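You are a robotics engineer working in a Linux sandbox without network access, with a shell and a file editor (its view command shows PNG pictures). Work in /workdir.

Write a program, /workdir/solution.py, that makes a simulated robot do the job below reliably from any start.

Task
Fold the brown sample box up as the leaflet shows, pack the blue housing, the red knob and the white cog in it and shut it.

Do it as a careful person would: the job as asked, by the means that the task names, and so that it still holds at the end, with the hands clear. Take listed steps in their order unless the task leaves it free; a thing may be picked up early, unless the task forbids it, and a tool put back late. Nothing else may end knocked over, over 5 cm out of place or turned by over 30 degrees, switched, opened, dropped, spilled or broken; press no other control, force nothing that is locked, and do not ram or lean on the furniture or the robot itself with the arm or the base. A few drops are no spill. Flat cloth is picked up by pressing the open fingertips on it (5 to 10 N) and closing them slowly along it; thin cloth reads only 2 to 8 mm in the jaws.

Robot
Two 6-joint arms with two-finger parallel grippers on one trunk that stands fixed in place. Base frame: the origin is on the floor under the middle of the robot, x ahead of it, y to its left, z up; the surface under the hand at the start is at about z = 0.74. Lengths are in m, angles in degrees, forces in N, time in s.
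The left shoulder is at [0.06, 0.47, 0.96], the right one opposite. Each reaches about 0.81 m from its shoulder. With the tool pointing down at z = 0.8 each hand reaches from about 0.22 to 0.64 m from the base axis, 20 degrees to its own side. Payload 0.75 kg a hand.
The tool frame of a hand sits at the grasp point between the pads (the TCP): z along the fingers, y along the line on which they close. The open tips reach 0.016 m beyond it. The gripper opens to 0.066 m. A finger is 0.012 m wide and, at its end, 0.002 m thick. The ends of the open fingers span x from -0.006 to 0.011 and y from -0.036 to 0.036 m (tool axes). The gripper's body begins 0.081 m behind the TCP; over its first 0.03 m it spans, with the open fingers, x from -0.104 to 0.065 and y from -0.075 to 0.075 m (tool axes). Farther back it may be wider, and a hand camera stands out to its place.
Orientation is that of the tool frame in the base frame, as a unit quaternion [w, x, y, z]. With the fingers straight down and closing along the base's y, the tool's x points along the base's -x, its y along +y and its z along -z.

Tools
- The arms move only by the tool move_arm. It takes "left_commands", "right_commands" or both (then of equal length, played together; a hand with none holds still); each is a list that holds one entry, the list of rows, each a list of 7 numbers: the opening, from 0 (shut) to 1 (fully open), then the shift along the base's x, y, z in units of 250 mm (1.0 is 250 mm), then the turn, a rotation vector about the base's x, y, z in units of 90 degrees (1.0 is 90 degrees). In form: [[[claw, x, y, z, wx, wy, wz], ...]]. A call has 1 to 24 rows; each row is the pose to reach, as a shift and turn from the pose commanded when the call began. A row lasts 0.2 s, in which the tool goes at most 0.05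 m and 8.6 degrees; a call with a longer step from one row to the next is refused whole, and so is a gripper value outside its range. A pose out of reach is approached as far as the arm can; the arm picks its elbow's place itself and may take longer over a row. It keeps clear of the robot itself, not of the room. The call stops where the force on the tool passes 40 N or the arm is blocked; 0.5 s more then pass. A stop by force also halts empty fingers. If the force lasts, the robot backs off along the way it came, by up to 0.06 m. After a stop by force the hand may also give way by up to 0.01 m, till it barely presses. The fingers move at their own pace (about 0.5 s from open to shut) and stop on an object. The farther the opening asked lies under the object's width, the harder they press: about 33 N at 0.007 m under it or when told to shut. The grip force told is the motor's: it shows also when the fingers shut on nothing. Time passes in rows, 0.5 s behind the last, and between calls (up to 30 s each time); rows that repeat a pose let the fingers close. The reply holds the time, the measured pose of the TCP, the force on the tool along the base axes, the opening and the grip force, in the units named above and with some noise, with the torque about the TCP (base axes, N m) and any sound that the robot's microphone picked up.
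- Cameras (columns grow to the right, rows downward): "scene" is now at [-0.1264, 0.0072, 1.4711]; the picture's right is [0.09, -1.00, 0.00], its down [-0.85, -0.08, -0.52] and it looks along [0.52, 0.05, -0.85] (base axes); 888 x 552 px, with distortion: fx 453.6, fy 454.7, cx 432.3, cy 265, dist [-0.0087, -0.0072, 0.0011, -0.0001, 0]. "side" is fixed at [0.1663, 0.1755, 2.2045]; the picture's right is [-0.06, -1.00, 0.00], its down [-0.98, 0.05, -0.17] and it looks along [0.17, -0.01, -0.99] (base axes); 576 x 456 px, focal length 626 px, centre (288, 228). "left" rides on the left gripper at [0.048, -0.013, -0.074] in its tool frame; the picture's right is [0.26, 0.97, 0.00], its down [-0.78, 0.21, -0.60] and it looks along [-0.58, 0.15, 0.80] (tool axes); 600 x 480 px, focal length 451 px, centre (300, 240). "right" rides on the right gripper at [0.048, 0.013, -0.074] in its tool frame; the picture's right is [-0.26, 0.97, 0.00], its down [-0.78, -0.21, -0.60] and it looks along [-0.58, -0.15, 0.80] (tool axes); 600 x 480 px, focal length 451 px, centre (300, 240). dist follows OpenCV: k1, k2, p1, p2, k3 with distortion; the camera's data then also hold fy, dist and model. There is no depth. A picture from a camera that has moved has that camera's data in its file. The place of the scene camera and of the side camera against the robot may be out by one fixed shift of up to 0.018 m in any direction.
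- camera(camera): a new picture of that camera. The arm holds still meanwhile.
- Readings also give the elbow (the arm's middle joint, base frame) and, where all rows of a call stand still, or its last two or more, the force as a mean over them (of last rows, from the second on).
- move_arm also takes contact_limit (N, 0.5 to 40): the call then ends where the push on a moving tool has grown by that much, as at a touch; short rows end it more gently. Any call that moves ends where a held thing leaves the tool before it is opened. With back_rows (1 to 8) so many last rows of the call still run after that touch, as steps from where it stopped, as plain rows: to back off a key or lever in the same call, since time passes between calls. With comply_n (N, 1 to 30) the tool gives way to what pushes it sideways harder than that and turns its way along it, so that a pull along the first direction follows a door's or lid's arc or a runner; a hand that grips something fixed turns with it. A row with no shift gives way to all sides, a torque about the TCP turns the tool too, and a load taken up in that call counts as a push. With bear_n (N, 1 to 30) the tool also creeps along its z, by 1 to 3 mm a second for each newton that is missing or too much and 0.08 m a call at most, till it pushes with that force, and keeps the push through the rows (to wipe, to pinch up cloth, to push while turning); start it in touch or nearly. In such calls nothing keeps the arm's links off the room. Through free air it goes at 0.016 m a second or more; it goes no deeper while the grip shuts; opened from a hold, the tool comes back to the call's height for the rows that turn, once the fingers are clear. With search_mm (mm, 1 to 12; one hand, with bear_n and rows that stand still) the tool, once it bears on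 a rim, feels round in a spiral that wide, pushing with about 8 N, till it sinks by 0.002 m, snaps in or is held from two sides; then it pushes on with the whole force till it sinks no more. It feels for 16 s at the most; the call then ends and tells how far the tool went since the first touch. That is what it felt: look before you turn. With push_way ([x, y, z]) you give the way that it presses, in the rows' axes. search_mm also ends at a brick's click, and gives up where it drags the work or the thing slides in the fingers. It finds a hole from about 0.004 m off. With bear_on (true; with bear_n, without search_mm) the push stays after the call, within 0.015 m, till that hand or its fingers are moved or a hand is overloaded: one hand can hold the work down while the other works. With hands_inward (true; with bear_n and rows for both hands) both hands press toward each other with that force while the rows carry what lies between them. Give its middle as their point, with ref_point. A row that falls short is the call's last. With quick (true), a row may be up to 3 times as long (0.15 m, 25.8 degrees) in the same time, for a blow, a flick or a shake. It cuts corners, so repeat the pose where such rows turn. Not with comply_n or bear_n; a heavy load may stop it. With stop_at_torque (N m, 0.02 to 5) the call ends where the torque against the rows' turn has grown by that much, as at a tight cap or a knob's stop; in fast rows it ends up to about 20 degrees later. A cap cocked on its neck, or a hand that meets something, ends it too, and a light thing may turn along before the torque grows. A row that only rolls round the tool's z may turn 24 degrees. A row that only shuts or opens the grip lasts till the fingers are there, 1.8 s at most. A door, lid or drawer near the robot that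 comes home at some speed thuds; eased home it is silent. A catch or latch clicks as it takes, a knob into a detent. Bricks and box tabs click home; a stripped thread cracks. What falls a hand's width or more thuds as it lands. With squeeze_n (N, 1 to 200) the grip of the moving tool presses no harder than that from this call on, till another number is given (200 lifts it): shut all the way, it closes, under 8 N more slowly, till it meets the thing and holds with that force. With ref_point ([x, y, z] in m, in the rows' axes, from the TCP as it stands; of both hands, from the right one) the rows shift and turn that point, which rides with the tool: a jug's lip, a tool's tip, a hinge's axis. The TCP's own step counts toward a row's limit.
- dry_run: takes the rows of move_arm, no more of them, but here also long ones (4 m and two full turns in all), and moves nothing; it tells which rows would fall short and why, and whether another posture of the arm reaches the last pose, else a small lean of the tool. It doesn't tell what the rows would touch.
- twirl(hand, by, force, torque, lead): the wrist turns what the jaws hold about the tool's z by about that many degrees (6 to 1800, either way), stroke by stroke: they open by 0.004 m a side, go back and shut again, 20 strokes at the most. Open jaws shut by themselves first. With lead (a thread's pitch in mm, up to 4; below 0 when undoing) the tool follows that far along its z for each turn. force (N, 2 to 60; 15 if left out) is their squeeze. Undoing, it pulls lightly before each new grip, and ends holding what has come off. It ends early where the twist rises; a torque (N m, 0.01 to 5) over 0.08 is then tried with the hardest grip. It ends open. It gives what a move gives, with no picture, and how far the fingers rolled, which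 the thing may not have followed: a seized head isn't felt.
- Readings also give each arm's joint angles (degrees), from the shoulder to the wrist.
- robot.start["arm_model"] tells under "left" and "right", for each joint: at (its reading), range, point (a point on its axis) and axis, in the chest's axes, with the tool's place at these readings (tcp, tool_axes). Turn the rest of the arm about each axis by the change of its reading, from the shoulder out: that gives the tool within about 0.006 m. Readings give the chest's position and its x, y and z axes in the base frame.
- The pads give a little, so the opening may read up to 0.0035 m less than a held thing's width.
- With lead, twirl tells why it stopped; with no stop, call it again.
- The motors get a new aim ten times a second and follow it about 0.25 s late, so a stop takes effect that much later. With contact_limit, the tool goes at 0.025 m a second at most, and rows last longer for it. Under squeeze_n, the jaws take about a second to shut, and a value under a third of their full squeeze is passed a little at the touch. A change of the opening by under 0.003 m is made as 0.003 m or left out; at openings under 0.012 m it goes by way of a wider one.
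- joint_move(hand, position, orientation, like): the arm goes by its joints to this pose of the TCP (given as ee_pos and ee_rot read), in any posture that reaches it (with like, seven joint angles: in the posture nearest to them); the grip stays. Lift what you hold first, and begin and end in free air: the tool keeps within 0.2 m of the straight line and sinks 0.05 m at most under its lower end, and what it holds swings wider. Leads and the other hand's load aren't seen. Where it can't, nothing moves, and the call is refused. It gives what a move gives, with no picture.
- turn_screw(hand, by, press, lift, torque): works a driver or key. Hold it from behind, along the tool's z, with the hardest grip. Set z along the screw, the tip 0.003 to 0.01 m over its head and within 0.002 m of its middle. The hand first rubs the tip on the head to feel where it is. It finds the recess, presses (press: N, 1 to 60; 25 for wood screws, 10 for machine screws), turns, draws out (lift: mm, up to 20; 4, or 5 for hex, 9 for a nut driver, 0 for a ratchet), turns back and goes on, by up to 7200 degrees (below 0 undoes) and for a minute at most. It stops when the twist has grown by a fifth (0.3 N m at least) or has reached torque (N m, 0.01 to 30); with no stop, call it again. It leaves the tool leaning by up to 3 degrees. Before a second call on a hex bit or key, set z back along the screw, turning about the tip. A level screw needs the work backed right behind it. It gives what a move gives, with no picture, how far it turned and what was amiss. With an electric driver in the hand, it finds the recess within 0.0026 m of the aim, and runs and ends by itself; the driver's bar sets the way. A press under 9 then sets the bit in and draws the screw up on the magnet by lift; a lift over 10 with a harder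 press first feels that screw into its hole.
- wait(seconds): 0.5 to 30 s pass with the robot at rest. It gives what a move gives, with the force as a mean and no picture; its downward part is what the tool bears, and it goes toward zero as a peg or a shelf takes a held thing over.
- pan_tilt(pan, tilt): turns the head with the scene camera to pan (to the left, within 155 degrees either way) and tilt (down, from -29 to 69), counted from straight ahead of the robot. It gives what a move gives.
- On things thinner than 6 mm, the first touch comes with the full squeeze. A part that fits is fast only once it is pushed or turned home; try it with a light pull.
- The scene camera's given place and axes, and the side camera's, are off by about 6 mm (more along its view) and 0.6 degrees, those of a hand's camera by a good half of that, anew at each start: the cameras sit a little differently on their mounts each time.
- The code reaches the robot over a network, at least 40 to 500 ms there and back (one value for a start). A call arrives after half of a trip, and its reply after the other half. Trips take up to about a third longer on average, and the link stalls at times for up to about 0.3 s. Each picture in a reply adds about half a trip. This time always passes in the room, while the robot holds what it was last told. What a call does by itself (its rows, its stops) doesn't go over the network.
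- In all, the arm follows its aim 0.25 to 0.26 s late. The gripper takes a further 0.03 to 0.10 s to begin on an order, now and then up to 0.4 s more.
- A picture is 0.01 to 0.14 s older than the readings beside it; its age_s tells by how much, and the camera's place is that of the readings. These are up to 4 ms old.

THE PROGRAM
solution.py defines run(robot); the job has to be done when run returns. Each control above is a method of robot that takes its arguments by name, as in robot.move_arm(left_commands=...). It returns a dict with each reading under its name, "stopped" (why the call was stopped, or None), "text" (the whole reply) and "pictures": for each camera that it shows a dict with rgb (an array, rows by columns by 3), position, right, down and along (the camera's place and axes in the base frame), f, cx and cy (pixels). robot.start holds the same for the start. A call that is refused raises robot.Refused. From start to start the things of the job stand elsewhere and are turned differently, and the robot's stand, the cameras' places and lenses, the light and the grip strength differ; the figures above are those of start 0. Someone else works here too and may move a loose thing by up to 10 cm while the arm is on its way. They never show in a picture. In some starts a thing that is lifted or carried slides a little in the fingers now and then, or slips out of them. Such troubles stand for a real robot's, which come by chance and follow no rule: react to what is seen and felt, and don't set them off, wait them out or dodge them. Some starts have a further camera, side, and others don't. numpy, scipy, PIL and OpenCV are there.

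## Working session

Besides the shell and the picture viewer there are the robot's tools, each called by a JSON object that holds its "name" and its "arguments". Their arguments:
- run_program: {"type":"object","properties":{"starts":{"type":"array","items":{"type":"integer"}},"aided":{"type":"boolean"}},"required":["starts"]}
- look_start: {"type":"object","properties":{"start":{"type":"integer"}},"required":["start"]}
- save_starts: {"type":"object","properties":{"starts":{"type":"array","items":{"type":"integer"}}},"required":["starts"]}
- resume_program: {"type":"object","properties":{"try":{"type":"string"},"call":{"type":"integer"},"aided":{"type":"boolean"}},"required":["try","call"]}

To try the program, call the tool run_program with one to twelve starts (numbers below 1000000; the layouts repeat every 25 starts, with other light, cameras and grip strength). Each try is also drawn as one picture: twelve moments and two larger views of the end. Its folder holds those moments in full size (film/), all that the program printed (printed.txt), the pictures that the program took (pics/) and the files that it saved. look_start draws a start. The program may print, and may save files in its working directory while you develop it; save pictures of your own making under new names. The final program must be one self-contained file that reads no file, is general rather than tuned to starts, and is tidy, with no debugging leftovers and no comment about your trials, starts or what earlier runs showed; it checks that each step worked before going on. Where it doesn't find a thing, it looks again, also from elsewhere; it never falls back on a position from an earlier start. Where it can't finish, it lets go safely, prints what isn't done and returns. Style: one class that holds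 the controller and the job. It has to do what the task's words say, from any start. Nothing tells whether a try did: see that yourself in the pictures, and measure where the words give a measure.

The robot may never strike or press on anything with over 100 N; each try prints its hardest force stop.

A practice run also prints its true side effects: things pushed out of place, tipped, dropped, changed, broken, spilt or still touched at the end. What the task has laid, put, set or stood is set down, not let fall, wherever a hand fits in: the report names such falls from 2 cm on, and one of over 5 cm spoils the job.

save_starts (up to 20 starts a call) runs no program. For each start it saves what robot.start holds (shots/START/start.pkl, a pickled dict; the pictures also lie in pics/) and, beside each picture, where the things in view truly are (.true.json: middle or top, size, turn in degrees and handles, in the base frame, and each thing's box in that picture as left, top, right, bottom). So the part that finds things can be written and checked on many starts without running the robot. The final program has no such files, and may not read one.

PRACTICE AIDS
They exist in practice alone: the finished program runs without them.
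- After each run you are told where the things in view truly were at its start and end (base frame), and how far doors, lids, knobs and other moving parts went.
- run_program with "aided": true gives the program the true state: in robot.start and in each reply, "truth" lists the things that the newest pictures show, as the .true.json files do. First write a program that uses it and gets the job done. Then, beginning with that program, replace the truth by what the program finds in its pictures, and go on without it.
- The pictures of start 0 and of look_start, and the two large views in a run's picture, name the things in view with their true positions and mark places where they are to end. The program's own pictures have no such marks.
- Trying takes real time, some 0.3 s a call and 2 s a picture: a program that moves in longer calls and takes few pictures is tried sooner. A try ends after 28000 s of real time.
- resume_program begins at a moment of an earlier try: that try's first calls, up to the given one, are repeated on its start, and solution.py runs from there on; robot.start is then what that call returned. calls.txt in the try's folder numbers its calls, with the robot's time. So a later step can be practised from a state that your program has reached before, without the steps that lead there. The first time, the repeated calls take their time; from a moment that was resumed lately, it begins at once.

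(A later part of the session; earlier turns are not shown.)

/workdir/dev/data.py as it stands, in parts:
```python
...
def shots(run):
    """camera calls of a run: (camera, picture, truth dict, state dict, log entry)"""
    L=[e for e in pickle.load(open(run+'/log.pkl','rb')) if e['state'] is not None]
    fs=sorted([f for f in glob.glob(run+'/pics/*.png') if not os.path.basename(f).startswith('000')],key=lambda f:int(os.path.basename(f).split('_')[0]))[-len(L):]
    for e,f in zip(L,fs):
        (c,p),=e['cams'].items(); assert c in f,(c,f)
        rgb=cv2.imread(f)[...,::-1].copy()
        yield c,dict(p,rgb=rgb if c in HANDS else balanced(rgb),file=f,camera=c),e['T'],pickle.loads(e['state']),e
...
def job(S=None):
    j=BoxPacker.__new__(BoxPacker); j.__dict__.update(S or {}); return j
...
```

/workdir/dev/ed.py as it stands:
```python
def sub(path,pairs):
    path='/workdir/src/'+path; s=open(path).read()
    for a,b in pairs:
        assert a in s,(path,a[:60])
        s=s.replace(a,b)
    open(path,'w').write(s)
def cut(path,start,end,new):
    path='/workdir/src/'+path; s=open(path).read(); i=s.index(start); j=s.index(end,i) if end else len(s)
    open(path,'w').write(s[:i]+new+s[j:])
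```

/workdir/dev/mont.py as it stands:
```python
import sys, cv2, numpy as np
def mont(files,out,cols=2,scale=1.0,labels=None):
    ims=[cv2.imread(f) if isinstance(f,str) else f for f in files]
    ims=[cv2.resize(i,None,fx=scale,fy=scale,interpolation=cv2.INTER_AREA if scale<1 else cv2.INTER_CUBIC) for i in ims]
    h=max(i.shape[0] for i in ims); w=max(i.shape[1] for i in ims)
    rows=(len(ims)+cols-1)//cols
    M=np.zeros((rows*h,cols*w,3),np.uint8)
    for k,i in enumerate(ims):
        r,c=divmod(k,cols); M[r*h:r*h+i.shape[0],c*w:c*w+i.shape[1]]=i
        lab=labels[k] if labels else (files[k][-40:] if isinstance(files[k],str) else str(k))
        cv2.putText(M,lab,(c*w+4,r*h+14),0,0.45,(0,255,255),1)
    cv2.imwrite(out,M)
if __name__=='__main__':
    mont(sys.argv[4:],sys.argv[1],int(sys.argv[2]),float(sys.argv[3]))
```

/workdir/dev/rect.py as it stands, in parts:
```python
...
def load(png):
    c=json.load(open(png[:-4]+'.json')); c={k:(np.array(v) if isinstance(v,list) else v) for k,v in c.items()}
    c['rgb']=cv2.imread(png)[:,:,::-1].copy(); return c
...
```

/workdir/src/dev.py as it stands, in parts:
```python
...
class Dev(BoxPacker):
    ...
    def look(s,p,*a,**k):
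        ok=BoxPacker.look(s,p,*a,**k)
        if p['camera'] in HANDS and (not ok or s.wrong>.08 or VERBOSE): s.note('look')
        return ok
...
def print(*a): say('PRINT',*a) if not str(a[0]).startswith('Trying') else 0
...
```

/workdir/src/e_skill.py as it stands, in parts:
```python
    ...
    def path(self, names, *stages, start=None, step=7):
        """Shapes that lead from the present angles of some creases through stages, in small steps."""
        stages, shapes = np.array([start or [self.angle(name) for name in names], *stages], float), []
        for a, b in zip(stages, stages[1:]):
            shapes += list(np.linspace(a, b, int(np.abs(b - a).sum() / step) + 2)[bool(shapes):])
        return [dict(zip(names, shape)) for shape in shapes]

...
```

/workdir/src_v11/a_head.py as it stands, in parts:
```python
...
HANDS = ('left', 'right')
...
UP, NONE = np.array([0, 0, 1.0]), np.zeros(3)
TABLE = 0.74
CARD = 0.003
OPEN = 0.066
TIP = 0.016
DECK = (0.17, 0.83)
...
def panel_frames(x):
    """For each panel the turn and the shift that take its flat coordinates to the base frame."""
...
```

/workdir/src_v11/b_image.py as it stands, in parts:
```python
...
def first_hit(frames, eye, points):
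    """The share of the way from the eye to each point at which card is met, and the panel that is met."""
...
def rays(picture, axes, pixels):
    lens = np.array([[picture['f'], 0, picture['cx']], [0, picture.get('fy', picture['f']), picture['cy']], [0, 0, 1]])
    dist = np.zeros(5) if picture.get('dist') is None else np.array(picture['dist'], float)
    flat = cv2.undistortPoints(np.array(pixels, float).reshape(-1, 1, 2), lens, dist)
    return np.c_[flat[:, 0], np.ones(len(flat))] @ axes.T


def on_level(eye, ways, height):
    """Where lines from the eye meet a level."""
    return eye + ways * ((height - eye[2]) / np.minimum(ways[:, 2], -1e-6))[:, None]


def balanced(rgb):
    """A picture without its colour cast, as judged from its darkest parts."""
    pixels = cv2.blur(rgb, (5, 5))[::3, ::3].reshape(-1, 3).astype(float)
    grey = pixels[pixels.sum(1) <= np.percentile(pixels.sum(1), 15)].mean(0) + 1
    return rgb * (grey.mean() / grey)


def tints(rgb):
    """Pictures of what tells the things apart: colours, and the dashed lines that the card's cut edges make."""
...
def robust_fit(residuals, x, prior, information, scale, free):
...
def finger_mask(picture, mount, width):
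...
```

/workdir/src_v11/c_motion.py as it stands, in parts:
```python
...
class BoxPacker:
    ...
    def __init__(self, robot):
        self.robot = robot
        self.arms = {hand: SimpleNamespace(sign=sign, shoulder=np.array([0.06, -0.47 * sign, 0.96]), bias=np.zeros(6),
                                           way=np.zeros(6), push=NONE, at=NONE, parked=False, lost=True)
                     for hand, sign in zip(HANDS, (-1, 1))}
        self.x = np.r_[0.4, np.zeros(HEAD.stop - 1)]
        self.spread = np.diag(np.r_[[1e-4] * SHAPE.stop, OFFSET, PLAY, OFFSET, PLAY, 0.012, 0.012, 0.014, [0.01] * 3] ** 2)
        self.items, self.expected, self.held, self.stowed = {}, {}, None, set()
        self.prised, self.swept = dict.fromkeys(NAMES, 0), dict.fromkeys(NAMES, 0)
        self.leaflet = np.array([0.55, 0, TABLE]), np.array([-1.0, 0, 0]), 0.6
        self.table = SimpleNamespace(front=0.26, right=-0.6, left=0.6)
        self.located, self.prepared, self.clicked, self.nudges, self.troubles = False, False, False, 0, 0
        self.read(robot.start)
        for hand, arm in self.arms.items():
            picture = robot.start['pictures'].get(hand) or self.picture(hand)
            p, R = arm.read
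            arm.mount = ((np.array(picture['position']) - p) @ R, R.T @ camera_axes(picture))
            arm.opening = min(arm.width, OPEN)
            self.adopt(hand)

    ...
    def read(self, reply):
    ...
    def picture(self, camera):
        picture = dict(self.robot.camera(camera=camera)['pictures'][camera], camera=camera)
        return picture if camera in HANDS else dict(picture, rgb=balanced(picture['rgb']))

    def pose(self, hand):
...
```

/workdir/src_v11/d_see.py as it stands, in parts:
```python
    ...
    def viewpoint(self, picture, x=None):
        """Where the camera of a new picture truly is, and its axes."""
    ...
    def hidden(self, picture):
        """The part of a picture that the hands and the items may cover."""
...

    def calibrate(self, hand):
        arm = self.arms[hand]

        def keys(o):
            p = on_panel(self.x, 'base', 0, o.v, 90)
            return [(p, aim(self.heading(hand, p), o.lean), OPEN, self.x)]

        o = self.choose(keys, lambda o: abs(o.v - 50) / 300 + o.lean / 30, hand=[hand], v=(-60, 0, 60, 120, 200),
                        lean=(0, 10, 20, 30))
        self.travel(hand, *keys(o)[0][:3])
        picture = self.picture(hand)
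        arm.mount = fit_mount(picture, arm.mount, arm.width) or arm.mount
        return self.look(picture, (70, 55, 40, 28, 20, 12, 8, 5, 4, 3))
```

```bash
cd /workdir && cat src/b_image.py; ls runs/083_start101/pics | head -20; cat dev/lg.py
```

```text
def cut_edges(step=0.004):
    """Points along the blank's cut edges: their panels, flat coordinates and outward normals."""
    rows = []
    for i, outline in enumerate(OUTLINES):
        for a, b in zip(outline, np.roll(outline, -1, 0)):
            count = max(1, int(np.linalg.norm(b - a) / step))
            normal = unit([b[1] - a[1], a[0] - b[0]])
            points = a + np.outer((np.arange(count) + 0.5) / count, b - a)
            beyond = np.broadcast_to(points + normal * 3e-4, (len(NAMES), count, 2))
            rows += [(i, *p, 0, *normal, 0) for p in points[(flat_depth(beyond) > 0).all(0)]]
    rows = np.array(rows)
    return rows[:, 0].astype(int), rows[:, 1:4], rows[:, 4:]


EDGE_PANELS, EDGE_POINTS, EDGE_NORMALS = cut_edges()


def on_edges(frames, points=EDGE_POINTS):
    return np.einsum('nij,nj->ni', frames[0][EDGE_PANELS], points) + frames[1][EDGE_PANELS]


def first_hit(frames, eye, points):
    """The share of the way from the eye to each point at which card is met, and the panel that is met."""
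    turns, shifts = frames
    start = np.einsum('pj,pjk->pk', eye - shifts, turns)[:, None]
    way = (points - eye) @ turns
    slope = np.where(np.abs(way[..., 2]) < 1e-9, 1e-9, way[..., 2])
    share = (np.sign(start[..., 2]) * CARD / 2 - start[..., 2]) / slope
    share[(share <= 0) | (flat_depth(start[..., :2] + share[..., None] * way[..., :2]) > 0)] = np.inf
    return share.min(0), np.where(np.isfinite(share.min(0)), share.argmin(0), -1)


# ---------------------------------------------------------------- pictures

def camera_axes(picture):
    u, _, vt = np.linalg.svd(np.column_stack([picture['right'], picture['down'], picture['along']]))
    return u @ vt


def project(picture, eye, axes, points):
    d = (points - eye) @ axes
    z = np.maximum(d[:, 2], 1e-3)
    x, y = d[:, 0] / z, d[:, 1] / z
    if picture.get('dist') is not None:
        k1, k2, p1, p2, k3 = picture['dist']
        r2 = np.minimum(x * x + y * y, 3)
        k = 1 + r2 * (k1 + r2 * (k2 + r2 * k3))
        x, y = x * k + 2 * p1 * x * y + p2 * (r2 + 2 * x * x), y * k + p1 * (r2 + 2 * y * y) + 2 * p2 * x * y
    return np.c_[picture['cx'] + picture['f'] * x, picture['cy'] + picture.get('fy', picture['f']) * y]


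def rays(picture, axes, pixels):
    lens = np.array([[picture['f'], 0, picture['cx']], [0, picture.get('fy', picture['f']), picture['cy']], [0, 0, 1]])
    dist = np.zeros(5) if picture.get('dist') is None else np.array(picture['dist'], float)
    flat = cv2.undistortPoints(np.array(pixels, float).reshape(-1, 1, 2), lens, dist)
    return np.c_[flat[:, 0], np.ones(len(flat))] @ axes.T


def on_level(eye, ways, height):
    """Where lines from the eye meet a level."""
    return eye + ways * ((height - eye[2]) / np.minimum(ways[:, 2], -1e-6))[:, None]


def balanced(rgb):
    """A picture without its colour cast, as judged from its darkest parts."""
    pixels = cv2.blur(rgb, (5, 5))[::3, ::3].reshape(-1, 3).astype(float)
    grey = pixels[pixels.sum(1) <= np.percentile(pixels.sum(1), 15)].mean(0) + 1
    return rgb * (grey.mean() / grey)


def tints(rgb):
    """Pictures of what tells the things apart: colours, and the dashed lines that the card's cut edges make."""
    r, g, b = cv2.split(cv2.GaussianBlur(rgb.astype(np.float32), (0, 0), 0.8))
    brown, around = r - b - np.maximum(r + b - 2 * g, 0), cv2.GaussianBlur(r, (0, 0), 1.0)
    busy = cv2.GaussianBlur(np.abs(cv2.GaussianBlur(rgb[..., 0].astype(np.float32), (0, 0), 0.5) - around), (0, 0), 0.8)
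    low, high = np.minimum(np.minimum(r, g), b), np.maximum(np.maximum(r, g), b)
    grey = high - low < 0.28 * high
    return SimpleNamespace(
        brown=brown, card=np.clip((brown / (r + g + b + 40) - 0.06) / 0.025, -1, 1),
        line=np.minimum(busy / (around + 10), 0.15), light=low * grey,
        mat=(g > 1.5 * r + 8) & (g > 0.85 * b), housing=(b > 1.8 * r + 12) & (b > 1.3 * g),
        knob=(r > 1.9 * np.maximum(g, b)) & (g < 1.45 * b + 6) & (r > 35))


def find_edges(image, pixels, normals, reach, mask=None, ridge=False):
    """The steepest fall (or highest ridge) of an image along each normal within reach of each pixel, and its height."""
    steps = np.arange(-reach - 1.5, reach + 1.6, 0.5)
    line = pixels[:, None] + normals[:, None] * steps[None, :, None]
    at = [line[..., 1], line[..., 0]]
    values = map_coordinates(image, at, order=1, cval=np.nan)
    if mask is not None:
        values[map_coordinates(mask, at, order=0) > 0] = np.nan
    fall = np.nan_to_num(values[:, 2:-2] if ridge else values[:, :-4] - values[:, 4:])
    peak, rows = fall.argmax(1), np.arange(len(fall))
    k = np.clip(peak, 1, fall.shape[1] - 2)
    a, b, c = fall[rows, k - 1], fall[rows, k], fall[rows, k + 1]
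    shift = steps[k + 2] + 0.25 * np.clip((a - c) / np.minimum(a - 2 * b + c, -1e-6), -1, 1)
    return pixels + normals * shift[:, None], b * (peak == k)


def across_line(tangents):
    return np.c_[tangents[:, 1], -tangents[:, 0]] / (np.linalg.norm(tangents, axis=1)[:, None] + 1e-12)


def match_edges(picture, tint, mask, eye, axes, x, reach):
    """Points of the cut edges, where each is found in the picture, the normals there, and which of them count."""
    frames = panel_frames(x)
    rim, beyond = on_edges(frames), on_edges(frames, EDGE_POINTS + EDGE_NORMALS * 0.005)
    inner = first_hit(frames, eye, beyond)[1] >= 0
    face = np.sign(((eye - frames[1]) * frames[0][:, :, 2]).sum(1))[EDGE_PANELS]
    points = EDGE_POINTS + np.outer(face * ~inner, UP * CARD / 2)
    facing = ((beyond - rim) * (eye - rim)).sum(1) > 0.3 * 0.005 * np.linalg.norm(eye - rim, axis=1)
    pixels, ahead, outside = [project(picture, eye, axes, on_edges(frames, points + step))
                              for step in (0, np.cross(UP, EDGE_NORMALS) * 1e-4, EDGE_NORMALS * 0.005)]
    normals = across_line(ahead - pixels)
    outward = ((outside - pixels) * normals).sum(1)
    normals *= np.sign(outward)[:, None]
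    found, height = find_edges(tint.brown, pixels, normals, reach, mask)
    seen = (height > 12) & ~inner & (np.abs(outward) > 0.5)
    if picture['camera'] not in HANDS:
        line, depth = find_edges(tint.line, pixels, normals, reach, mask, ridge=True)
        found[inner] = line[inner]
        seen |= inner & facing & (depth > 0.035)
    return points, found, normals, seen & ((rim - eye) @ axes[:, 2] > 0.03) & (first_hit(frames, eye, rim)[0] > 0.97)


def mismatch(picture, tint, mask, eye, axes, x):
    """The share of the box's surroundings in a picture that is card where the state has none, or the other way round."""
    step = 12 if picture['camera'] in HANDS else 4
    rows, columns = np.nonzero(mask[::step, ::step] == 0)
    rows, columns = rows * step, columns * step
    points = on_level(eye, rays(picture, axes, np.c_[columns, rows]), TABLE - CARD)
    near = (np.linalg.norm(points[:, :2] - x[:2], axis=1) < 0.35) & (points[:, 0] > 0.22)
    expected = first_hit(panel_frames(x), eye, points[near])[1] >= 0
    card = tint.card[rows, columns][near]
    return (expected & (card < -0.9)).sum() / (expected.sum() + 200) + (~expected & (card > 0.9)).sum() / (near.sum() + 200)


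def robust_fit(residuals, x, prior, information, scale, free):
    for _ in range(3):
        r = residuals(x)
        slopes = np.zeros((len(r), len(x)))
        for k in free:
            slopes[:, k] = (residuals(x + 1e-5 * np.eye(len(x))[k]) - r) / 1e-5
        weight = 1 / (scale ** 2 + r ** 2) / (1 + (r / scale / 2) ** 2)
        total = slopes.T @ (slopes * weight[:, None]) + information
        x = x - np.linalg.solve(total, slopes.T @ (weight * r) + information @ (x - prior))
    return x, total, r


def finger_edges(width):
    """Points on the fingers' outlines as a hand camera sees them, and the outlines' directions (tool axes)."""
    points, directions, half = [], [], width / 2 / MM + 0.37
    for s in (1, -1):
        a, b, c = np.array([[6.3, s * half, 16], [-4.2, s * half, 16], [6.3, s * (half + 0.84), 16]])
        for p, q, count in ((b, a, 8), (b + [-3.25, 0, -25], b, 12), (c, c + [5.25, s * 10.25, -25], 12)):
            points += [p + t * (q - p) for t in np.linspace(0.15, 0.85, count)]
            directions += [s * unit(q - p)] * count
    return np.array(points) * MM, np.array(directions)


def finger_mask(picture, mount, width):
    mask = np.zeros(picture['rgb'].shape[:2], np.uint8)
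    slices = ((16, -4.2, 6.3, 1), (-35, -11, 18, 23), (-50, -13, 28, 35))
    for s in (1, -1):
        hull = np.array([(x, s * (width / 2 / MM + y), z) for z, x0, x1, y1 in slices for x in (x0, x1) for y in (0, y1)])
        cv2.fillConvexPoly(mask, cv2.convexHull(project(picture, *mount, hull * MM).astype(np.int32)), 1)
    return cv2.dilate(mask, np.ones((9, 9)))


def fit_mount(picture, mount, width):
    """Where a hand camera truly sits, from the dark fingers before the card; None if they are not made out."""
    image = -cv2.GaussianBlur(picture['rgb'][..., 0].astype(np.float32), (0, 0), 1.0)
    points, directions = finger_edges(width)
    information = np.diag(1 / np.array([0.003, 0.003, 0.006, 0.006, 0.006, 0.006]) ** 2)

    def moved(m):
        return mount[0] + mount[1] @ m[:3], mount[1] @ rot(m[3:])

    m = np.zeros(6)
    for reach in (50, 40, 30, 20, 14, 10, 7, 5, 4, 3):
        pixels = project(picture, *moved(m), points)
        normals = across_line(project(picture, *moved(m), points + directions * 1e-4) - pixels)
        found, height = find_edges(image, pixels, normals, reach)
        seen = height > 10
        m, _, r = robust_fit(lambda m: ((project(picture, *moved(m), points) - found) * normals).sum(1)[seen],
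                             m, np.zeros(6), information, max(1, reach / 4), range(6))
    return moved(m) if seen.mean() > 0.7 and np.median(np.abs(r)) < 0.8 else None


# ---------------------------------------------------------------- the table seen from above

CELL = 0.002
MAP_X, MAP_Y = np.arange(0.1, 0.9, CELL), np.arange(-0.76, 0.76, CELL)


def top_view(picture, eye, axes):
    """The tints of a picture laid out on the table: rows along x, columns along y."""
    points = np.stack(np.broadcast_arrays(MAP_X[:, None], MAP_Y, TABLE), -1)
    pixels = project(picture, eye, axes, points.reshape(-1, 3)).astype(np.float32).reshape(*points.shape[:2], 2)
    view = SimpleNamespace(**{key: cv2.remap(image.astype(np.float32), pixels, None, cv2.INTER_LINEAR)
                              for key, image in vars(tints(picture['rgb'])).items()})
    view.eye, view.rim = eye, eye[0] + (DECK[0] - eye[0]) * (eye[2] - TABLE) / (eye[2] - DECK[1]) + 0.008
    view.card[MAP_X < view.rim] = 0
    view.line = (view.line - 0.022) * cv2.erode((view.card > -0.5).astype(np.uint8), np.ones((7, 7)))
    view.dark = np.median(view.light[100:250, 150:-150][view.light[100:250, 150:-150] > 0])
    return view


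def cells(eye, points):
    """Where points appear in the top view (column, row)."""
    return (on_level(eye, points - eye, TABLE)[:, 1::-1] - [MAP_Y[0], MAP_X[0]]) / CELL


def silhouette(view, frames):
    mask = np.zeros(view.card.shape, np.uint8)
    for outline, R, t in zip(OUTLINES, *frames):
        cv2.fillConvexPoly(mask, (cells(view.eye, outline @ R[:, :2].T + t) * 8).astype(np.int32), 1, shift=3)
    return mask


def agreement(view, x):
    """How well a state explains the brown area and the dashed lines of a top view."""
    frames = panel_frames(x)
    rim = on_edges(frames)
    facing = ((on_edges(frames, EDGE_POINTS + EDGE_NORMALS) - rim) * (view.eye - rim)).sum(1) > 0.3
    rim = rim[facing & (rim[:, 2] > TABLE + 0.008)]
    rim = rim[first_hit(frames, view.eye, rim)[0] > 0.99]
    lines = map_coordinates(view.line, cells(view.eye, rim).T[::-1], order=1)
    return view.card[silhouette(view, frames) > 0].sum() + 100 * lines.sum()


def best_pose(view, x, turns):
    """The state with the box turned and shifted to where its silhouette covers the most card."""
    card, found = cv2.copyMakeBorder(view.card[::2, ::2], 50, 0, 0, 0, cv2.BORDER_CONSTANT), []
    for turn in turns:
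        y = x.copy()
        y[2] = wrap(x[2] + turn * RAD)
        mask = silhouette(view, panel_frames(y))[::2, ::2]
        column, row, width, height = cv2.boundingRect(mask)
        template = mask[row:row + height, column:column + width].astype(np.float32)
        _, score, _, at = cv2.minMaxLoc(cv2.matchTemplate(card, template, cv2.TM_CCORR))
        y[:2] += np.array([at[1] - 50 - row, at[0] - column]) * 2 * CELL
        found.append((score, y))
    return max(found, key=lambda entry: entry[0])[1]


def best_bend(view, x, spans):
    """The state with some creases at the angles that the view bears out best, from their (lowest, likely, highest)."""
    step = 3 * len(spans)
    ranges = [np.r_[np.arange(likely, low - 1, -step), np.arange(likely + step, high + 1, step)]
              for low, likely, high in spans.values()]

    def score(angles):
        surprise = sum(min(abs(angle - span[1]), 30) for angle, span in zip(angles, spans.values()))
        return agreement(view, bent(x, dict(zip(spans, angles)))) - surprise

    return bent(x, dict(zip(spans, max(product(*ranges), key=score))))


def find_leaflet(view):
    """The middle of the leaflet's foot, the way it faces and its half width; None if it is not seen."""
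    paper = cv2.morphologyEx((view.light > 1.7 * view.dark).astype(np.uint8), cv2.MORPH_CLOSE, np.ones((5, 5)))
    paper[(MAP_X < 0.35) | (MAP_X > 0.78)] = 0
    paper[:, np.abs(MAP_Y) > 0.55] = 0
    contours = cv2.findContours(paper, cv2.RETR_EXTERNAL, cv2.CHAIN_APPROX_SIMPLE)[0]
    hulls = [cv2.convexHull(contour)[:, 0, ::-1] * CELL + [MAP_X[0], MAP_Y[0]] for contour in contours
             if cv2.contourArea(contour) * CELL ** 2 > 0.008]
    if not hulls:
        return None
    hull = min(hulls, key=lambda hull: hull[:, 0].min())
    hull = cv2.approxPolyDP(hull.astype(np.float32), 0.006, True)[:, 0].astype(float)
    a, b = max(zip(hull, np.roll(hull, -1, 0)), key=lambda side: min(abs(side[0][1] - side[1][1]), 0.2) - sum(side)[0] / 9)
    along = np.r_[(b - a) * np.sign(b[1] - a[1]), 0]
    return np.r_[(a + b) / 2, TABLE], np.cross(UP, unit(along)), np.linalg.norm(along) / 2 + 0.015


def find_table(view):
    """Where there is surely free table: from its bright front edge or the deck's rim on, and between the mats."""
    rows = (MAP_X > view.rim - 0.01) & (MAP_X < 0.32)
    bright = np.percentile(view.light[rows, 180:-180], 60, axis=1) > 1.2 * view.dark
    mats = MAP_Y[view.mat[(MAP_X > 0.28) & (MAP_X < 0.7)].mean(0) > 0.3]
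    return SimpleNamespace(front=MAP_X[rows][bright].max() + 0.002 if bright.any() else view.rim - 0.015,
                           right=mats[mats < -0.3].max(initial=-0.6), left=mats[mats > 0.3].min(initial=0.6))


def find_item(name, picture, eye, axes, near=None):
    """An item's middle and heading from its colour and size in a picture; None if it is not seen."""
    tint, kind = tints(picture['rgb']), ITEMS[name]
    dark = np.percentile(tint.light[tint.light > 0], 40)
    mask = (tint.light > 1.65 * dark if name == 'cog' else getattr(tint, name)).astype(np.uint8)
    best, least = None, 0.45
    for contour in cv2.findContours(mask, cv2.RETR_EXTERNAL, cv2.CHAIN_APPROX_SIMPLE)[0]:
        hull, area = cv2.convexHull(contour), cv2.contourArea(contour)
        if area < 60 or area < 0.7 * cv2.contourArea(hull):
            continue
        column, row, width, height = cv2.boundingRect(hull)
        seen = on_level(eye, rays(picture, axes, hull), TABLE + 0.01)
        centre = (seen.min(0) + seen.max(0)) / 2
        if (tint.mat[max(row - 8, 0):row + height + 8, max(column - 8, 0):column + width + 8].mean() > 0.3
                or not (0.1 < centre[0] < 0.78 and abs(centre[1]) < 0.68) or np.ptp(seen, axis=0).max() > 0.14):
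            continue
        blob = seen[:, :2].astype(np.float32)
        for yaw in np.arange(0, 180, 4 if name == 'housing' else 180) * RAD:
            model = on_level(eye, kind.shape @ rot_z(yaw).T + centre - eye, TABLE + 0.01)
            shift = (seen.min(0) + seen.max(0) - model.min(0) - model.max(0)) / 2
            model = cv2.convexHull((model + shift)[:, :2].astype(np.float32) * 1000)
            common = cv2.intersectConvexConvex(model, blob * 1000)[0]
            misfit = 1 - common / (cv2.contourArea(model) + cv2.contourArea(blob * 1000) - common)
            if near is not None:
                misfit += max(np.linalg.norm(centre - near) - 0.05, 0)
            if misfit < least:
                best, least = SimpleNamespace(centre=centre + shift, yaw=yaw, radius=kind.radius, misfit=misfit), misfit
    return best
000_left.json
000_left.png
000_right.json
000_right.png
000_scene.json
000_scene.png
000_side.json
000_side.png
007_scene.json
007_scene.png
009_left.json
009_left.png
013_right.json
013_right.png
016_scene.json
016_scene.png
017_scene.json
017_scene.png
021_right.json
021_right.png
import sys,pickle,glob,numpy as np
from scipy.spatial.transform import Rotation as Ro
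d=glob.glob(f'/workdir/runs/{sys.argv[1]}*')[0]; L=pickle.load(open(d+'/log.pkl','rb')); a,b=int(sys.argv[2]),int(sys.argv[3]); h=sys.argv[4]
SH={'left front ear':'lfe','right front ear':'rfe','left back ear':'lbe','right back ear':'rbe','left side':'ls','right side':'rs','front wall':'fw','wall top':'wt','inner wall':'iw','back wall':'bw','lid':'lid','left lid wing':'lw','right lid wing':'rw','lid flap':'fl'}
last={}
for l in L:
    if not a<=l['call']<=b: continue
    T=l['T']; ang={SH[n[17:]]:t['now'] for n,t in T.items() if 'now' in t}; ch=' '.join(f'{k}={v:.1f}' for k,v in ang.items() if abs(v-last.get(k,0))>.6); last.update({k:v for k,v in ang.items() if abs(v-last.get(k,0))>.6}); B=T['brown sample box']
    s=f"{l['call']} "
    if h+'_ee_pos' in l: s+=f"{np.round(np.array(l[h+'_ee_pos'])*1e3,1).tolist()} F{np.round(l[h+'_force']).astype(int).tolist()} w{l[h+'_gripper_width']*1e3:.1f} g{l[h+'_finger_force']:.0f}"
    else: s+=' '.join(l['cams'])
    print(s,ch,f"@{B['centre'][0]*1e3:.0f},{B['centre'][1]*1e3:.0f},{B['yaw']:.0f}",B['tilt'] or '')
```

```bash
cd /workdir && ls runs/083_start101/pics | grep png | sed -n 9,14p; python3 - <<'E'
import cv2,numpy as np,sys
sys.path.insert(0,'.')
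src=''.join(open(f'src/{f}').read() for f in('a_head.py','b_image.py')); exec(src)
import glob
fs=[f for f in sorted(glob.glob('runs/083_start101/pics/*_left.png'))][1:3]+[sorted(glob.glob('runs/083_start101/pics/*_right.png'))[1]]
rows=[]
for f in fs:
    im=cv2.imread(f); t=tints(im[...,::-1]); c=cv2.cvtColor(((t.card+1)*127).astype(np.uint8),cv2.COLOR_GRAY2BGR)
    rows.append(cv2.resize(np.vstack([im,c]),None,fx=.6,fy=.6))
cv2.imwrite('v/a.png',np.hstack(rows))
E
```

```text
017_scene.png
021_right.png
035_left.png
046_scene.png
051_right.png
065_left.png
```

View /workdir/v/a.png

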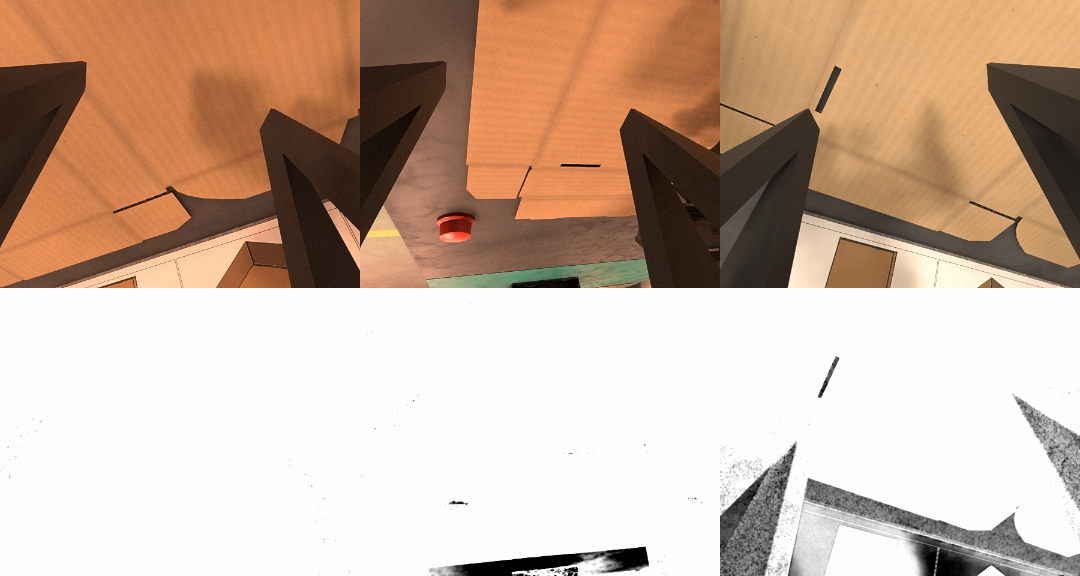

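```bash
cd /workdir && cat dev/t_see.py | head -40; ls shots | wc -l; ls runs | wc -l; nproc; df -h . | tail -1
```

```text
"""t_see.py RUN calls...: redo the looks and draw them"""
exec(open('/workdir/dev/data.py').read())
def errs(x,T):
    d=x[SHAPE]-true_x(T)[SHAPE]
    return f"err {d[0]*1e3:.0f},{d[1]*1e3:.0f},{wrap(d[2])/RAD:.1f} "+' '.join(f'{SH[n]}{d[slot(n)]/RAD:+.0f}' for n in NAMES[1:] if abs(d[slot(n)])>3*RAD)
if __name__=='__main__':
    ims=[]
    for a in sys.argv[1:]:
        if '_' in a: run=a; continue
        for c,p,T,S,e in shots('runs/'+run):
            if e['call']==int(a):
                j=job(S); print(run,a,c,j.expected,end=' ')
                print(j.sight_box(p,range(-45,46,3)) if c=='scene' else j.look(p),errs(j.x,T),round(j.wrong,2)); ims.append(draw(j,p))
    mont([i if i.shape[0]==480 else cv2.copyMakeBorder(i,0,80,0,0,0) for i in ims],'v/m.png',min(3,len(ims)),0.8)
13
154
2
/dev/vda        252G  3.7G   78G   5% /
```

```bash
cd /workdir && cat dev/data.py; cat > dev/t_col.py <<'E'
exec(open('/workdir/dev/data.py').read())
import os
out=[];seen=set()
for d in sorted(glob.glob('runs/07[3-9]_*')+glob.glob('runs/083_*')):
    st=d.split('start')[1]
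    if st in seen or not os.path.exists(d+'/state_1.pkl'): continue
    seen.add(st); n={'left':0,'right':0,'scene':0}
    for c,p,T,S,e in shots(d):
        if e['call']<7 or n[c]>=(6 if c!='scene' else 1): 
            if n['left']>=6 and n['right']>=6: break
            continue
        n[c]+=1; j=job(S); j.look(p,tolerance=9); eye,axes=j.viewpoint(p); mask=j.hidden(p); step=6
        rr,cc=np.nonzero(mask[::step,::step]==0); rr*=step; cc*=step
        pts=on_level(eye,rays(p,axes,np.c_[cc,rr]),TABLE-CARD); hit=first_hit(panel_frames(j.x),eye,pts)[1]>=0
        tab=~hit&(pts[:,0]>.28)&(pts[:,0]<.56)&(abs(pts[:,1])<.45); im=cv2.blur(p['rgb'].astype(np.float32),(5,5))
        f=np.full(3,np.nan)
        if c in HANDS:
            fm=cv2.erode(finger_mask(p,j.arms[c].mount,j.arms[c].width),np.ones((25,25))); f=np.median(im[fm>0],0)
        out.append((st,c,np.median(im[rr[hit],cc[hit]],0) if hit.sum()>100 else np.full(3,np.nan),np.median(im[rr[tab],cc[tab]],0) if tab.sum()>100 else np.full(3,np.nan),f))
pickle.dump(out,open('v/col.pkl','wb'))
E
timeout 570 python3 dev/t_col.py; python3 - <<'E'
import pickle,numpy as np,warnings; warnings.simplefilter('ignore')
o=pickle.load(open('/workdir/v/col.pkl','rb'))
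ch=lambda a:np.array([a[0]/a[1],a[2]/a[1]])
rows=[]
for st in dict.fromkeys(e[0] for e in o):
    for c in('left','right'):
        E=[e for e in o if e[0]==st and e[1]==c]
        C=np.array([ch(e[2]) for e in E]); T=np.array([ch(e[3]) for e in E]); F=np.array([ch(e[4]) for e in E])
        rows.append((int(st),*np.nanmedian(C,0),*np.nanstd(C,0),*np.nanmedian(T,0),*np.nanstd(T,0),*np.nanmedian(C/T,0),*np.nanmedian(F/T,0),*np.nanstd(F/T,0)))
rows=np.array(rows); np.set_printoptions(precision=2,suppress=True,linewidth=200)
print('start card(r/g,b/g) sd table sd card/table finger/table sd')
r=rows[np.argsort(rows[:,5]/rows[:,6])]; print(r[[0,1,2,len(r)//2,-4,-3,-2,-1]]); print(np.nanpercentile(rows,[0,10,50,90,100],axis=0))
S=np.array([[*ch(e[2]),*ch(e[3])] for e in o if e[1]=='scene']); print(np.nanpercentile(S,[0,10,50,90,100],axis=0))
E
```

```text
import sys,glob,pickle,json,os
sys.path.insert(0,'/workdir/dev')
exec(''.join(open(f).read() for f in sorted(glob.glob('/workdir/src/[a-f]_*.py'))))
from mont import mont
np.set_printoptions(suppress=True,linewidth=200,precision=3)
def shots(run):
    """camera calls of a run: (camera, picture, truth dict, state dict, log entry)"""
    L=[e for e in pickle.load(open(run+'/log.pkl','rb')) if e['state'] is not None]
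    fs=sorted([f for f in glob.glob(run+'/pics/*.png') if not os.path.basename(f).startswith('000')],key=lambda f:int(os.path.basename(f).split('_')[0]))[-len(L):]
    for e,f in zip(L,fs):
        (c,p),=e['cams'].items(); assert c in f,(c,f)
        rgb=cv2.imread(f)[...,::-1].copy()
        yield c,dict(p,rgb=rgb if c in HANDS else balanced(rgb),file=f,camera=c),e['T'],pickle.loads(e['state']),e
def true_x(T):
    x=np.zeros(47); b=T['brown sample box']; x[:3]=[*b['centre'][:2],b['yaw']*RAD]
    for n,t in T.items():
        if 'now' in t: x[slot(n[17:])]=t['now']*RAD
    return x

def job(S=None):
    j=BoxPacker.__new__(BoxPacker); j.__dict__.update(S or {}); return j
def draw(j,p,x=None,crop=None,scale=1):
    x=j.x if x is None else x; eye,axes=j.viewpoint(p,x); fr=panel_frames(x); rim=on_edges(fr)
    ok=(first_hit(fr,eye,rim)[0]>.97)&((rim-eye)@axes[:,2]>.02); px=project(p,eye,axes,rim)[ok]
    im=np.clip(p['rgb'],0,255).astype(np.uint8)[...,::-1]
    if p['camera']=='scene':
        c=project(p,eye,axes,on_panel(x,'base',0,60)[None])[0].astype(int); o=np.array([max(c[0]-150,0),max(c[1]-120,0)])
        im=cv2.resize(im[o[1]:o[1]+200,o[0]:o[0]+300],None,fx=2,fy=2,interpolation=cv2.INTER_CUBIC); px=(px-o+.5)*2-.5
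    im=im.copy()
    for q in px[np.abs(px).max(1)<3000]: cv2.circle(im,(int(round(q[0])),int(round(q[1]))),0 if p['camera']=='scene' else 2,(0,255,0),-1)
    return im
SH={'left front ear':'lfe','right front ear':'rfe','left back ear':'lbe','right back ear':'rbe','left side':'ls','right side':'rs','front wall':'fw','wall top':'wt','inner wall':'iw','back wall':'bw','lid':'lid','left lid wing':'lw','right lid wing':'rw','lid flap':'fl'}
start card(r/g,b/g) sd table sd card/table finger/table sd
[[105.     1.11   0.79   0.01   0.     0.91   1.05   0.     0.01   1.22   0.74   1.06   0.93   0.02   0.04]
 [ 30.     1.19   0.79   0.01   0.01   0.97   1.07   0.01   0.01   1.2    0.76   1.04   0.97   0.02   0.02]
 [ 75.     1.1    0.76   0.01   0.01   0.91   1.01   0.     0.01   1.22   0.75   0.99   0.99   0.02   0.01]
 [ 86.     1.19   0.71   0.     0.01   0.98   0.96   0.01   0.02   1.22   0.76   1.04   0.95   0.03   0.04]
 [110.     1.23   0.67   0.01   0.01   1.03   0.88   0.01   0.01   1.19   0.76   1.06   0.87   0.03   0.05]
 [ 78.     1.29   0.68   0.01   0.     1.07   0.91   0.01   0.     1.22   0.75   1.13   0.83   0.01   0.02]
 [101.     1.62   0.61   0.     0.01   1.39   0.8    0.01   0.     1.16   0.77   1.11   0.87   0.02   0.03]
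 [101.     1.3    0.69   0.     0.      nan    nan    nan    nan    nan    nan    nan    nan    nan    nan]]
[[ 30.     1.1    0.61   0.     0.     0.91   0.8    0.     0.     1.16   0.74   0.99   0.83   0.     0.  ]
 [ 48.4    1.14   0.69   0.     0.     0.94   0.91   0.     0.     1.19   0.74   1.03   0.89   0.01   0.02]
 [ 61.5    1.19   0.72   0.01   0.     0.99   0.96   0.01   0.01   1.2    0.75   1.06   0.94   0.03   0.03]
 [105.2    1.26   0.76   0.01   0.01   1.04   1.01   0.01   0.02   1.22   0.76   1.08   0.97   0.04   0.05]
 [110.     1.62   0.79   0.04   0.02   1.39   1.07   0.02   0.03   1.23   0.77   1.13   0.99   0.06   0.06]]
[[1.19 0.75 0.98 1.  ]
 [1.2  0.75 0.99 1.  ]
 [1.22 0.76 1.   1.02]
 [1.23 0.77 1.   1.02]
 [1.25 0.78 1.01 1.03]]
```

```bash
cd /workdir && python3 - <<'E'
exec(open('/workdir/dev/ed.py').read())
cut('b_image.py','def mismatch(','def robust_fit(','''def surroundings(picture, mask, eye, axes, x):
    """A grid of pixels on and round the box, and which of them should show card."""
    step = 12 if picture['camera'] in HANDS else 4
    rows, columns = np.array(np.nonzero(mask[::step, ::step] == 0)) * step
    points = on_level(eye, rays(picture, axes, np.c_[columns, rows]), TABLE - CARD)
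    near = (np.linalg.norm(points[:, :2] - x[:2], axis=1) < 0.35) & (points[:, 0] > 0.22)
    return (rows[near], columns[near]), first_hit(panel_frames(x), eye, points[near])[1] >= 0


def mismatch(picture, tint, mask, eye, axes, x):
    """The share of the box's surroundings in a picture that is card where the state has none, or the other way round."""
    pixels, expected = surroundings(picture, mask, eye, axes, x)
    card = tint.card[pixels]
    return (expected & (card < -0.9)).sum() / (expected.sum() + 200) + (~expected & (card > 0.9)).sum() / (len(card) + 200)


''')
sub('a_head.py',[("CARD = 0.003\n","CARD = 0.003\nCARD_COLOUR = np.array([1.21, 1, 0.75])\n")])
sub('c_motion.py',[("way=np.zeros(6), push=NONE, at=NONE, parked=False, lost=True)","way=np.zeros(6), push=NONE, at=NONE, gain=np.ones(3), parked=False, lost=True)"),
("""        picture = dict(self.robot.camera(camera=camera)['pictures'][camera], camera=camera)
        return picture if camera in HANDS else dict(picture, rgb=balanced(picture['rgb']))
""","""        picture = self.robot.camera(camera=camera)['pictures'][camera]
        rgb = picture['rgb'] * self.arms[camera].gain if camera in HANDS else balanced(picture['rgb'])
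        return dict(picture, camera=camera, rgb=rgb)
""")])
sub('d_see.py',[("""    def calibrate(self, hand):
""","""    def calibrate(self, hand):
        \"\"\"Learns a hand camera's place and colour cast, and the arm's errors, from close over the blank.\"\"\"
"""),("""        return self.look(picture, (70, 55, 40, 28, 20, 12, 8, 5, 4, 3))
""","""        pixels, card = surroundings(picture, self.hidden(picture), *self.viewpoint(picture), self.x)
        gain = arm.gain * CARD_COLOUR / (np.median(picture['rgb'][pixels][card], axis=0) + 0.1)
        arm.gain = gain / gain.mean()
        if not self.look(self.picture(hand), (70, 55, 40, 28, 20, 12, 8, 5, 4, 3)):
            raise RuntimeError('the box is not as it was seen')
""")])
E
python3 dev/ns.py 083_start107 785 910 | cut -c1-200; echo; grep -n "== 20" runs/083_start108/notes.txt;  python3 dev/ns.py 083_start108 780 910 | sed -n '/== 20/,$p' | cut -c1-170
```

```text
[787] survey @380,-30,0 err -0,-3,-0.2  w0.01
   item housing scene None [0.42 0.21 0.75]
   item housing left None [0.42 0.21 0.75]
    transfer left turn=180 spin=-20 lean=40 cost=11
[801] floor 0.3 at 0/6 left l:e2,2,0 F-6,4,11 w66 bw=37 fl=66 @379,-35,-1
[803] gripped l:e0,1,-2 F4,-1,-0 w44 fl=60 @379,-35,-1
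[804] TROUBLE  row 5 (left): the held thing left the tool; the commanded pose is now <pack transfer carry> l:e0,0,0 F-6,2,0 w0 bw=43 @379,-35,-1
   item housing scene None [0.42 0.21 0.75]
[811] survey @379,-35,-1 err -1,-3,-0.2 fl-4 w0.01
   item housing scene None [0.42 0.21 0.75]
   item housing scene None [0.42 0.21 0.75]
    transfer left turn=0 spin=-90 lean=-20 cost=4.16
[827] floor -2.1 at 0/6 left l:e1,1,-2 F-4,3,8 w66 bw=36 @362,-70,-7
[829] gripped l:e0,-0,2 F4,-2,0 w44 @362,-70,-7
[835] floor 27.4 at 6/0 left l:e5,-7,21 F-4,6,28 w44 rs=92 rbe=119 @363,-70,-7
[836] set down l:e-4,1,-3 F5,-9,-3 w44 rbe=105 @363,-70,-7
   item housing left None [ 0.37 -0.    0.76]
[842] survey rbe=101 @363,-70,-7 err -1,-3,-0.0 rbe-17 w0.00
   item housing left [13.  6.] [ 0.37 -0.    0.76]
[852] floor -1.2 at 0/6 left l:e-2,-1,-1 F8,-13,12 w66 bw=1 lid=6 rbe=93 @363,-70,-7 t1
[854] gripped l:e-3,0,0 F8,-14,0 w43 bw=3 rbe=98 @363,-71,-7 t1
[862] floor 0.8 at 0/6 left l:e1,2,1 F-1,2,12 w43 lid=2 fl=-0 rbe=88 @364,-70,-7 t6
[863] set down l:e-1,4,-0 F2,-2,-7 w43 @364,-70,-7 t6
   item housing left [ 21. -10.] [0.4  0.24 0.77]
   item housing scene [12.  3.] [0.4  0.24 0.77]
[868] survey fl=14 @364,-71,-7 t5 err -5,12,16.2 bw+28 lid+6 fl+43 rbe-4 w0.10
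[873] look r:e-1,-1,1 F7,12,-4 w40 @364,-71,-7 t5 err -5,12,16.2 bw+28 lid+6 fl+43 rbe-4 w0.16
[877] clamped r:e-0,-2,0 F4,4,1 w2 @357,-47,9 t4
   item housing scene None [0.23 0.29 0.75]
[882] survey bw=5 lid=4 fl=18 rw=100 @377,-16,1 err -6,7,6.9 bw+20 fl+39 w0.07
[886] look r:e1,1,4 F3,3,-7 w40 @377,-16,1 err -6,7,6.9 bw+20 fl+39 w0.10
[889] clamped r:e2,-0,-1 F-4,-7,4 w2 @373,-6,7
   item housing scene None [0.23 0.29 0.75]
[894] survey @379,-24,1 err -1,-2,0.2 bw+7 lid-6 fl+38 w0.02
   item housing left None [0.23 0.29 0.75]
[898] TROUBLE the housing is not where it was seen <make_room transfer> l:e1,-0,-0 F-8,6,3 w66 @379,-24,1
   item housing scene None [0.23 0.29 0.75]
[903] survey @379,-24,1 err -1,-2,-0.2 lid-5 fl+37 w0.02
    transfer left turn=0 spin=0 lean=-20 cost=2.73
   item housing left None [0.23 0.29 0.75]
[907] TROUBLE the housing is not where it was seen <make_room transfer> l:e-0,0,-0 F-9,6,3 w66 @379,-24,1
   item housing scene None [0.23 0.29 0.75]

173:== 20 [776] pack the cog
```

{"name": "save_starts", "arguments": {"starts": [125,126,127,128,129,130,131,132,133,134,135,136,137,150,151,152,153,154,155,156]}}

```text
shots/125: start.pkl, pics/000_scene.true.json, pics/000_right.true.json, pics/000_left.true.json, pics/000_side.true.json
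shots/126: start.pkl, pics/000_scene.true.json, pics/000_right.true.json, pics/000_left.true.json, pics/000_side.true.json
shots/127: start.pkl, pics/000_scene.true.json, pics/000_right.true.json, pics/000_left.true.json, pics/000_side.true.json
shots/128: start.pkl, pics/000_scene.true.json, pics/000_right.true.json, pics/000_left.true.json, pics/000_side.true.json
shots/129: start.pkl, pics/000_scene.true.json, pics/000_right.true.json, pics/000_left.true.json, pics/000_side.true.json
shots/130: start.pkl, pics/000_scene.true.json, pics/000_right.true.json, pics/000_left.true.json, pics/000_side.true.json
shots/131: start.pkl, pics/000_scene.true.json, pics/000_right.true.json, pics/000_left.true.json, pics/000_side.true.json
shots/132: start.pkl, pics/000_scene.true.json, pics/000_right.true.json, pics/000_left.true.json, pics/000_side.true.json
shots/133: start.pkl, pics/000_scene.true.json, pics/000_right.true.json, pics/000_left.true.json, pics/000_side.true.json
shots/134: start.pkl, pics/000_scene.true.json, pics/000_right.true.json, pics/000_left.true.json, pics/000_side.true.json
shots/135: start.pkl, pics/000_scene.true.json, pics/000_right.true.json, pics/000_left.true.json, pics/000_side.true.json
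shots/136: start.pkl, pics/000_scene.true.json, pics/000_right.true.json, pics/000_left.true.json, pics/000_side.true.json
shots/137: start.pkl, pics/000_scene.true.json, pics/000_right.true.json, pics/000_left.true.json, pics/000_side.true.json
shots/150: start.pkl, pics/000_scene.true.json, pics/000_right.true.json, pics/000_left.true.json, pics/000_side.true.json
shots/151: start.pkl, pics/000_scene.true.json, pics/000_right.true.json, pics/000_left.true.json, pics/000_side.true.json
shots/152: start.pkl, pics/000_scene.true.json, pics/000_right.true.json, pics/000_left.true.json, pics/000_side.true.json
shots/153: start.pkl, pics/000_scene.true.json, pics/000_right.true.json, pics/000_left.true.json, pics/000_side.true.json
shots/154: start.pkl, pics/000_scene.true.json, pics/000_right.true.json, pics/000_left.true.json, pics/000_side.true.json
shots/155: start.pkl, pics/000_scene.true.json, pics/000_right.true.json, pics/000_left.true.json, pics/000_side.true.json
shots/156: start.pkl, pics/000_scene.true.json, pics/000_right.true.json, pics/000_left.true.json, pics/000_side.true.json
```

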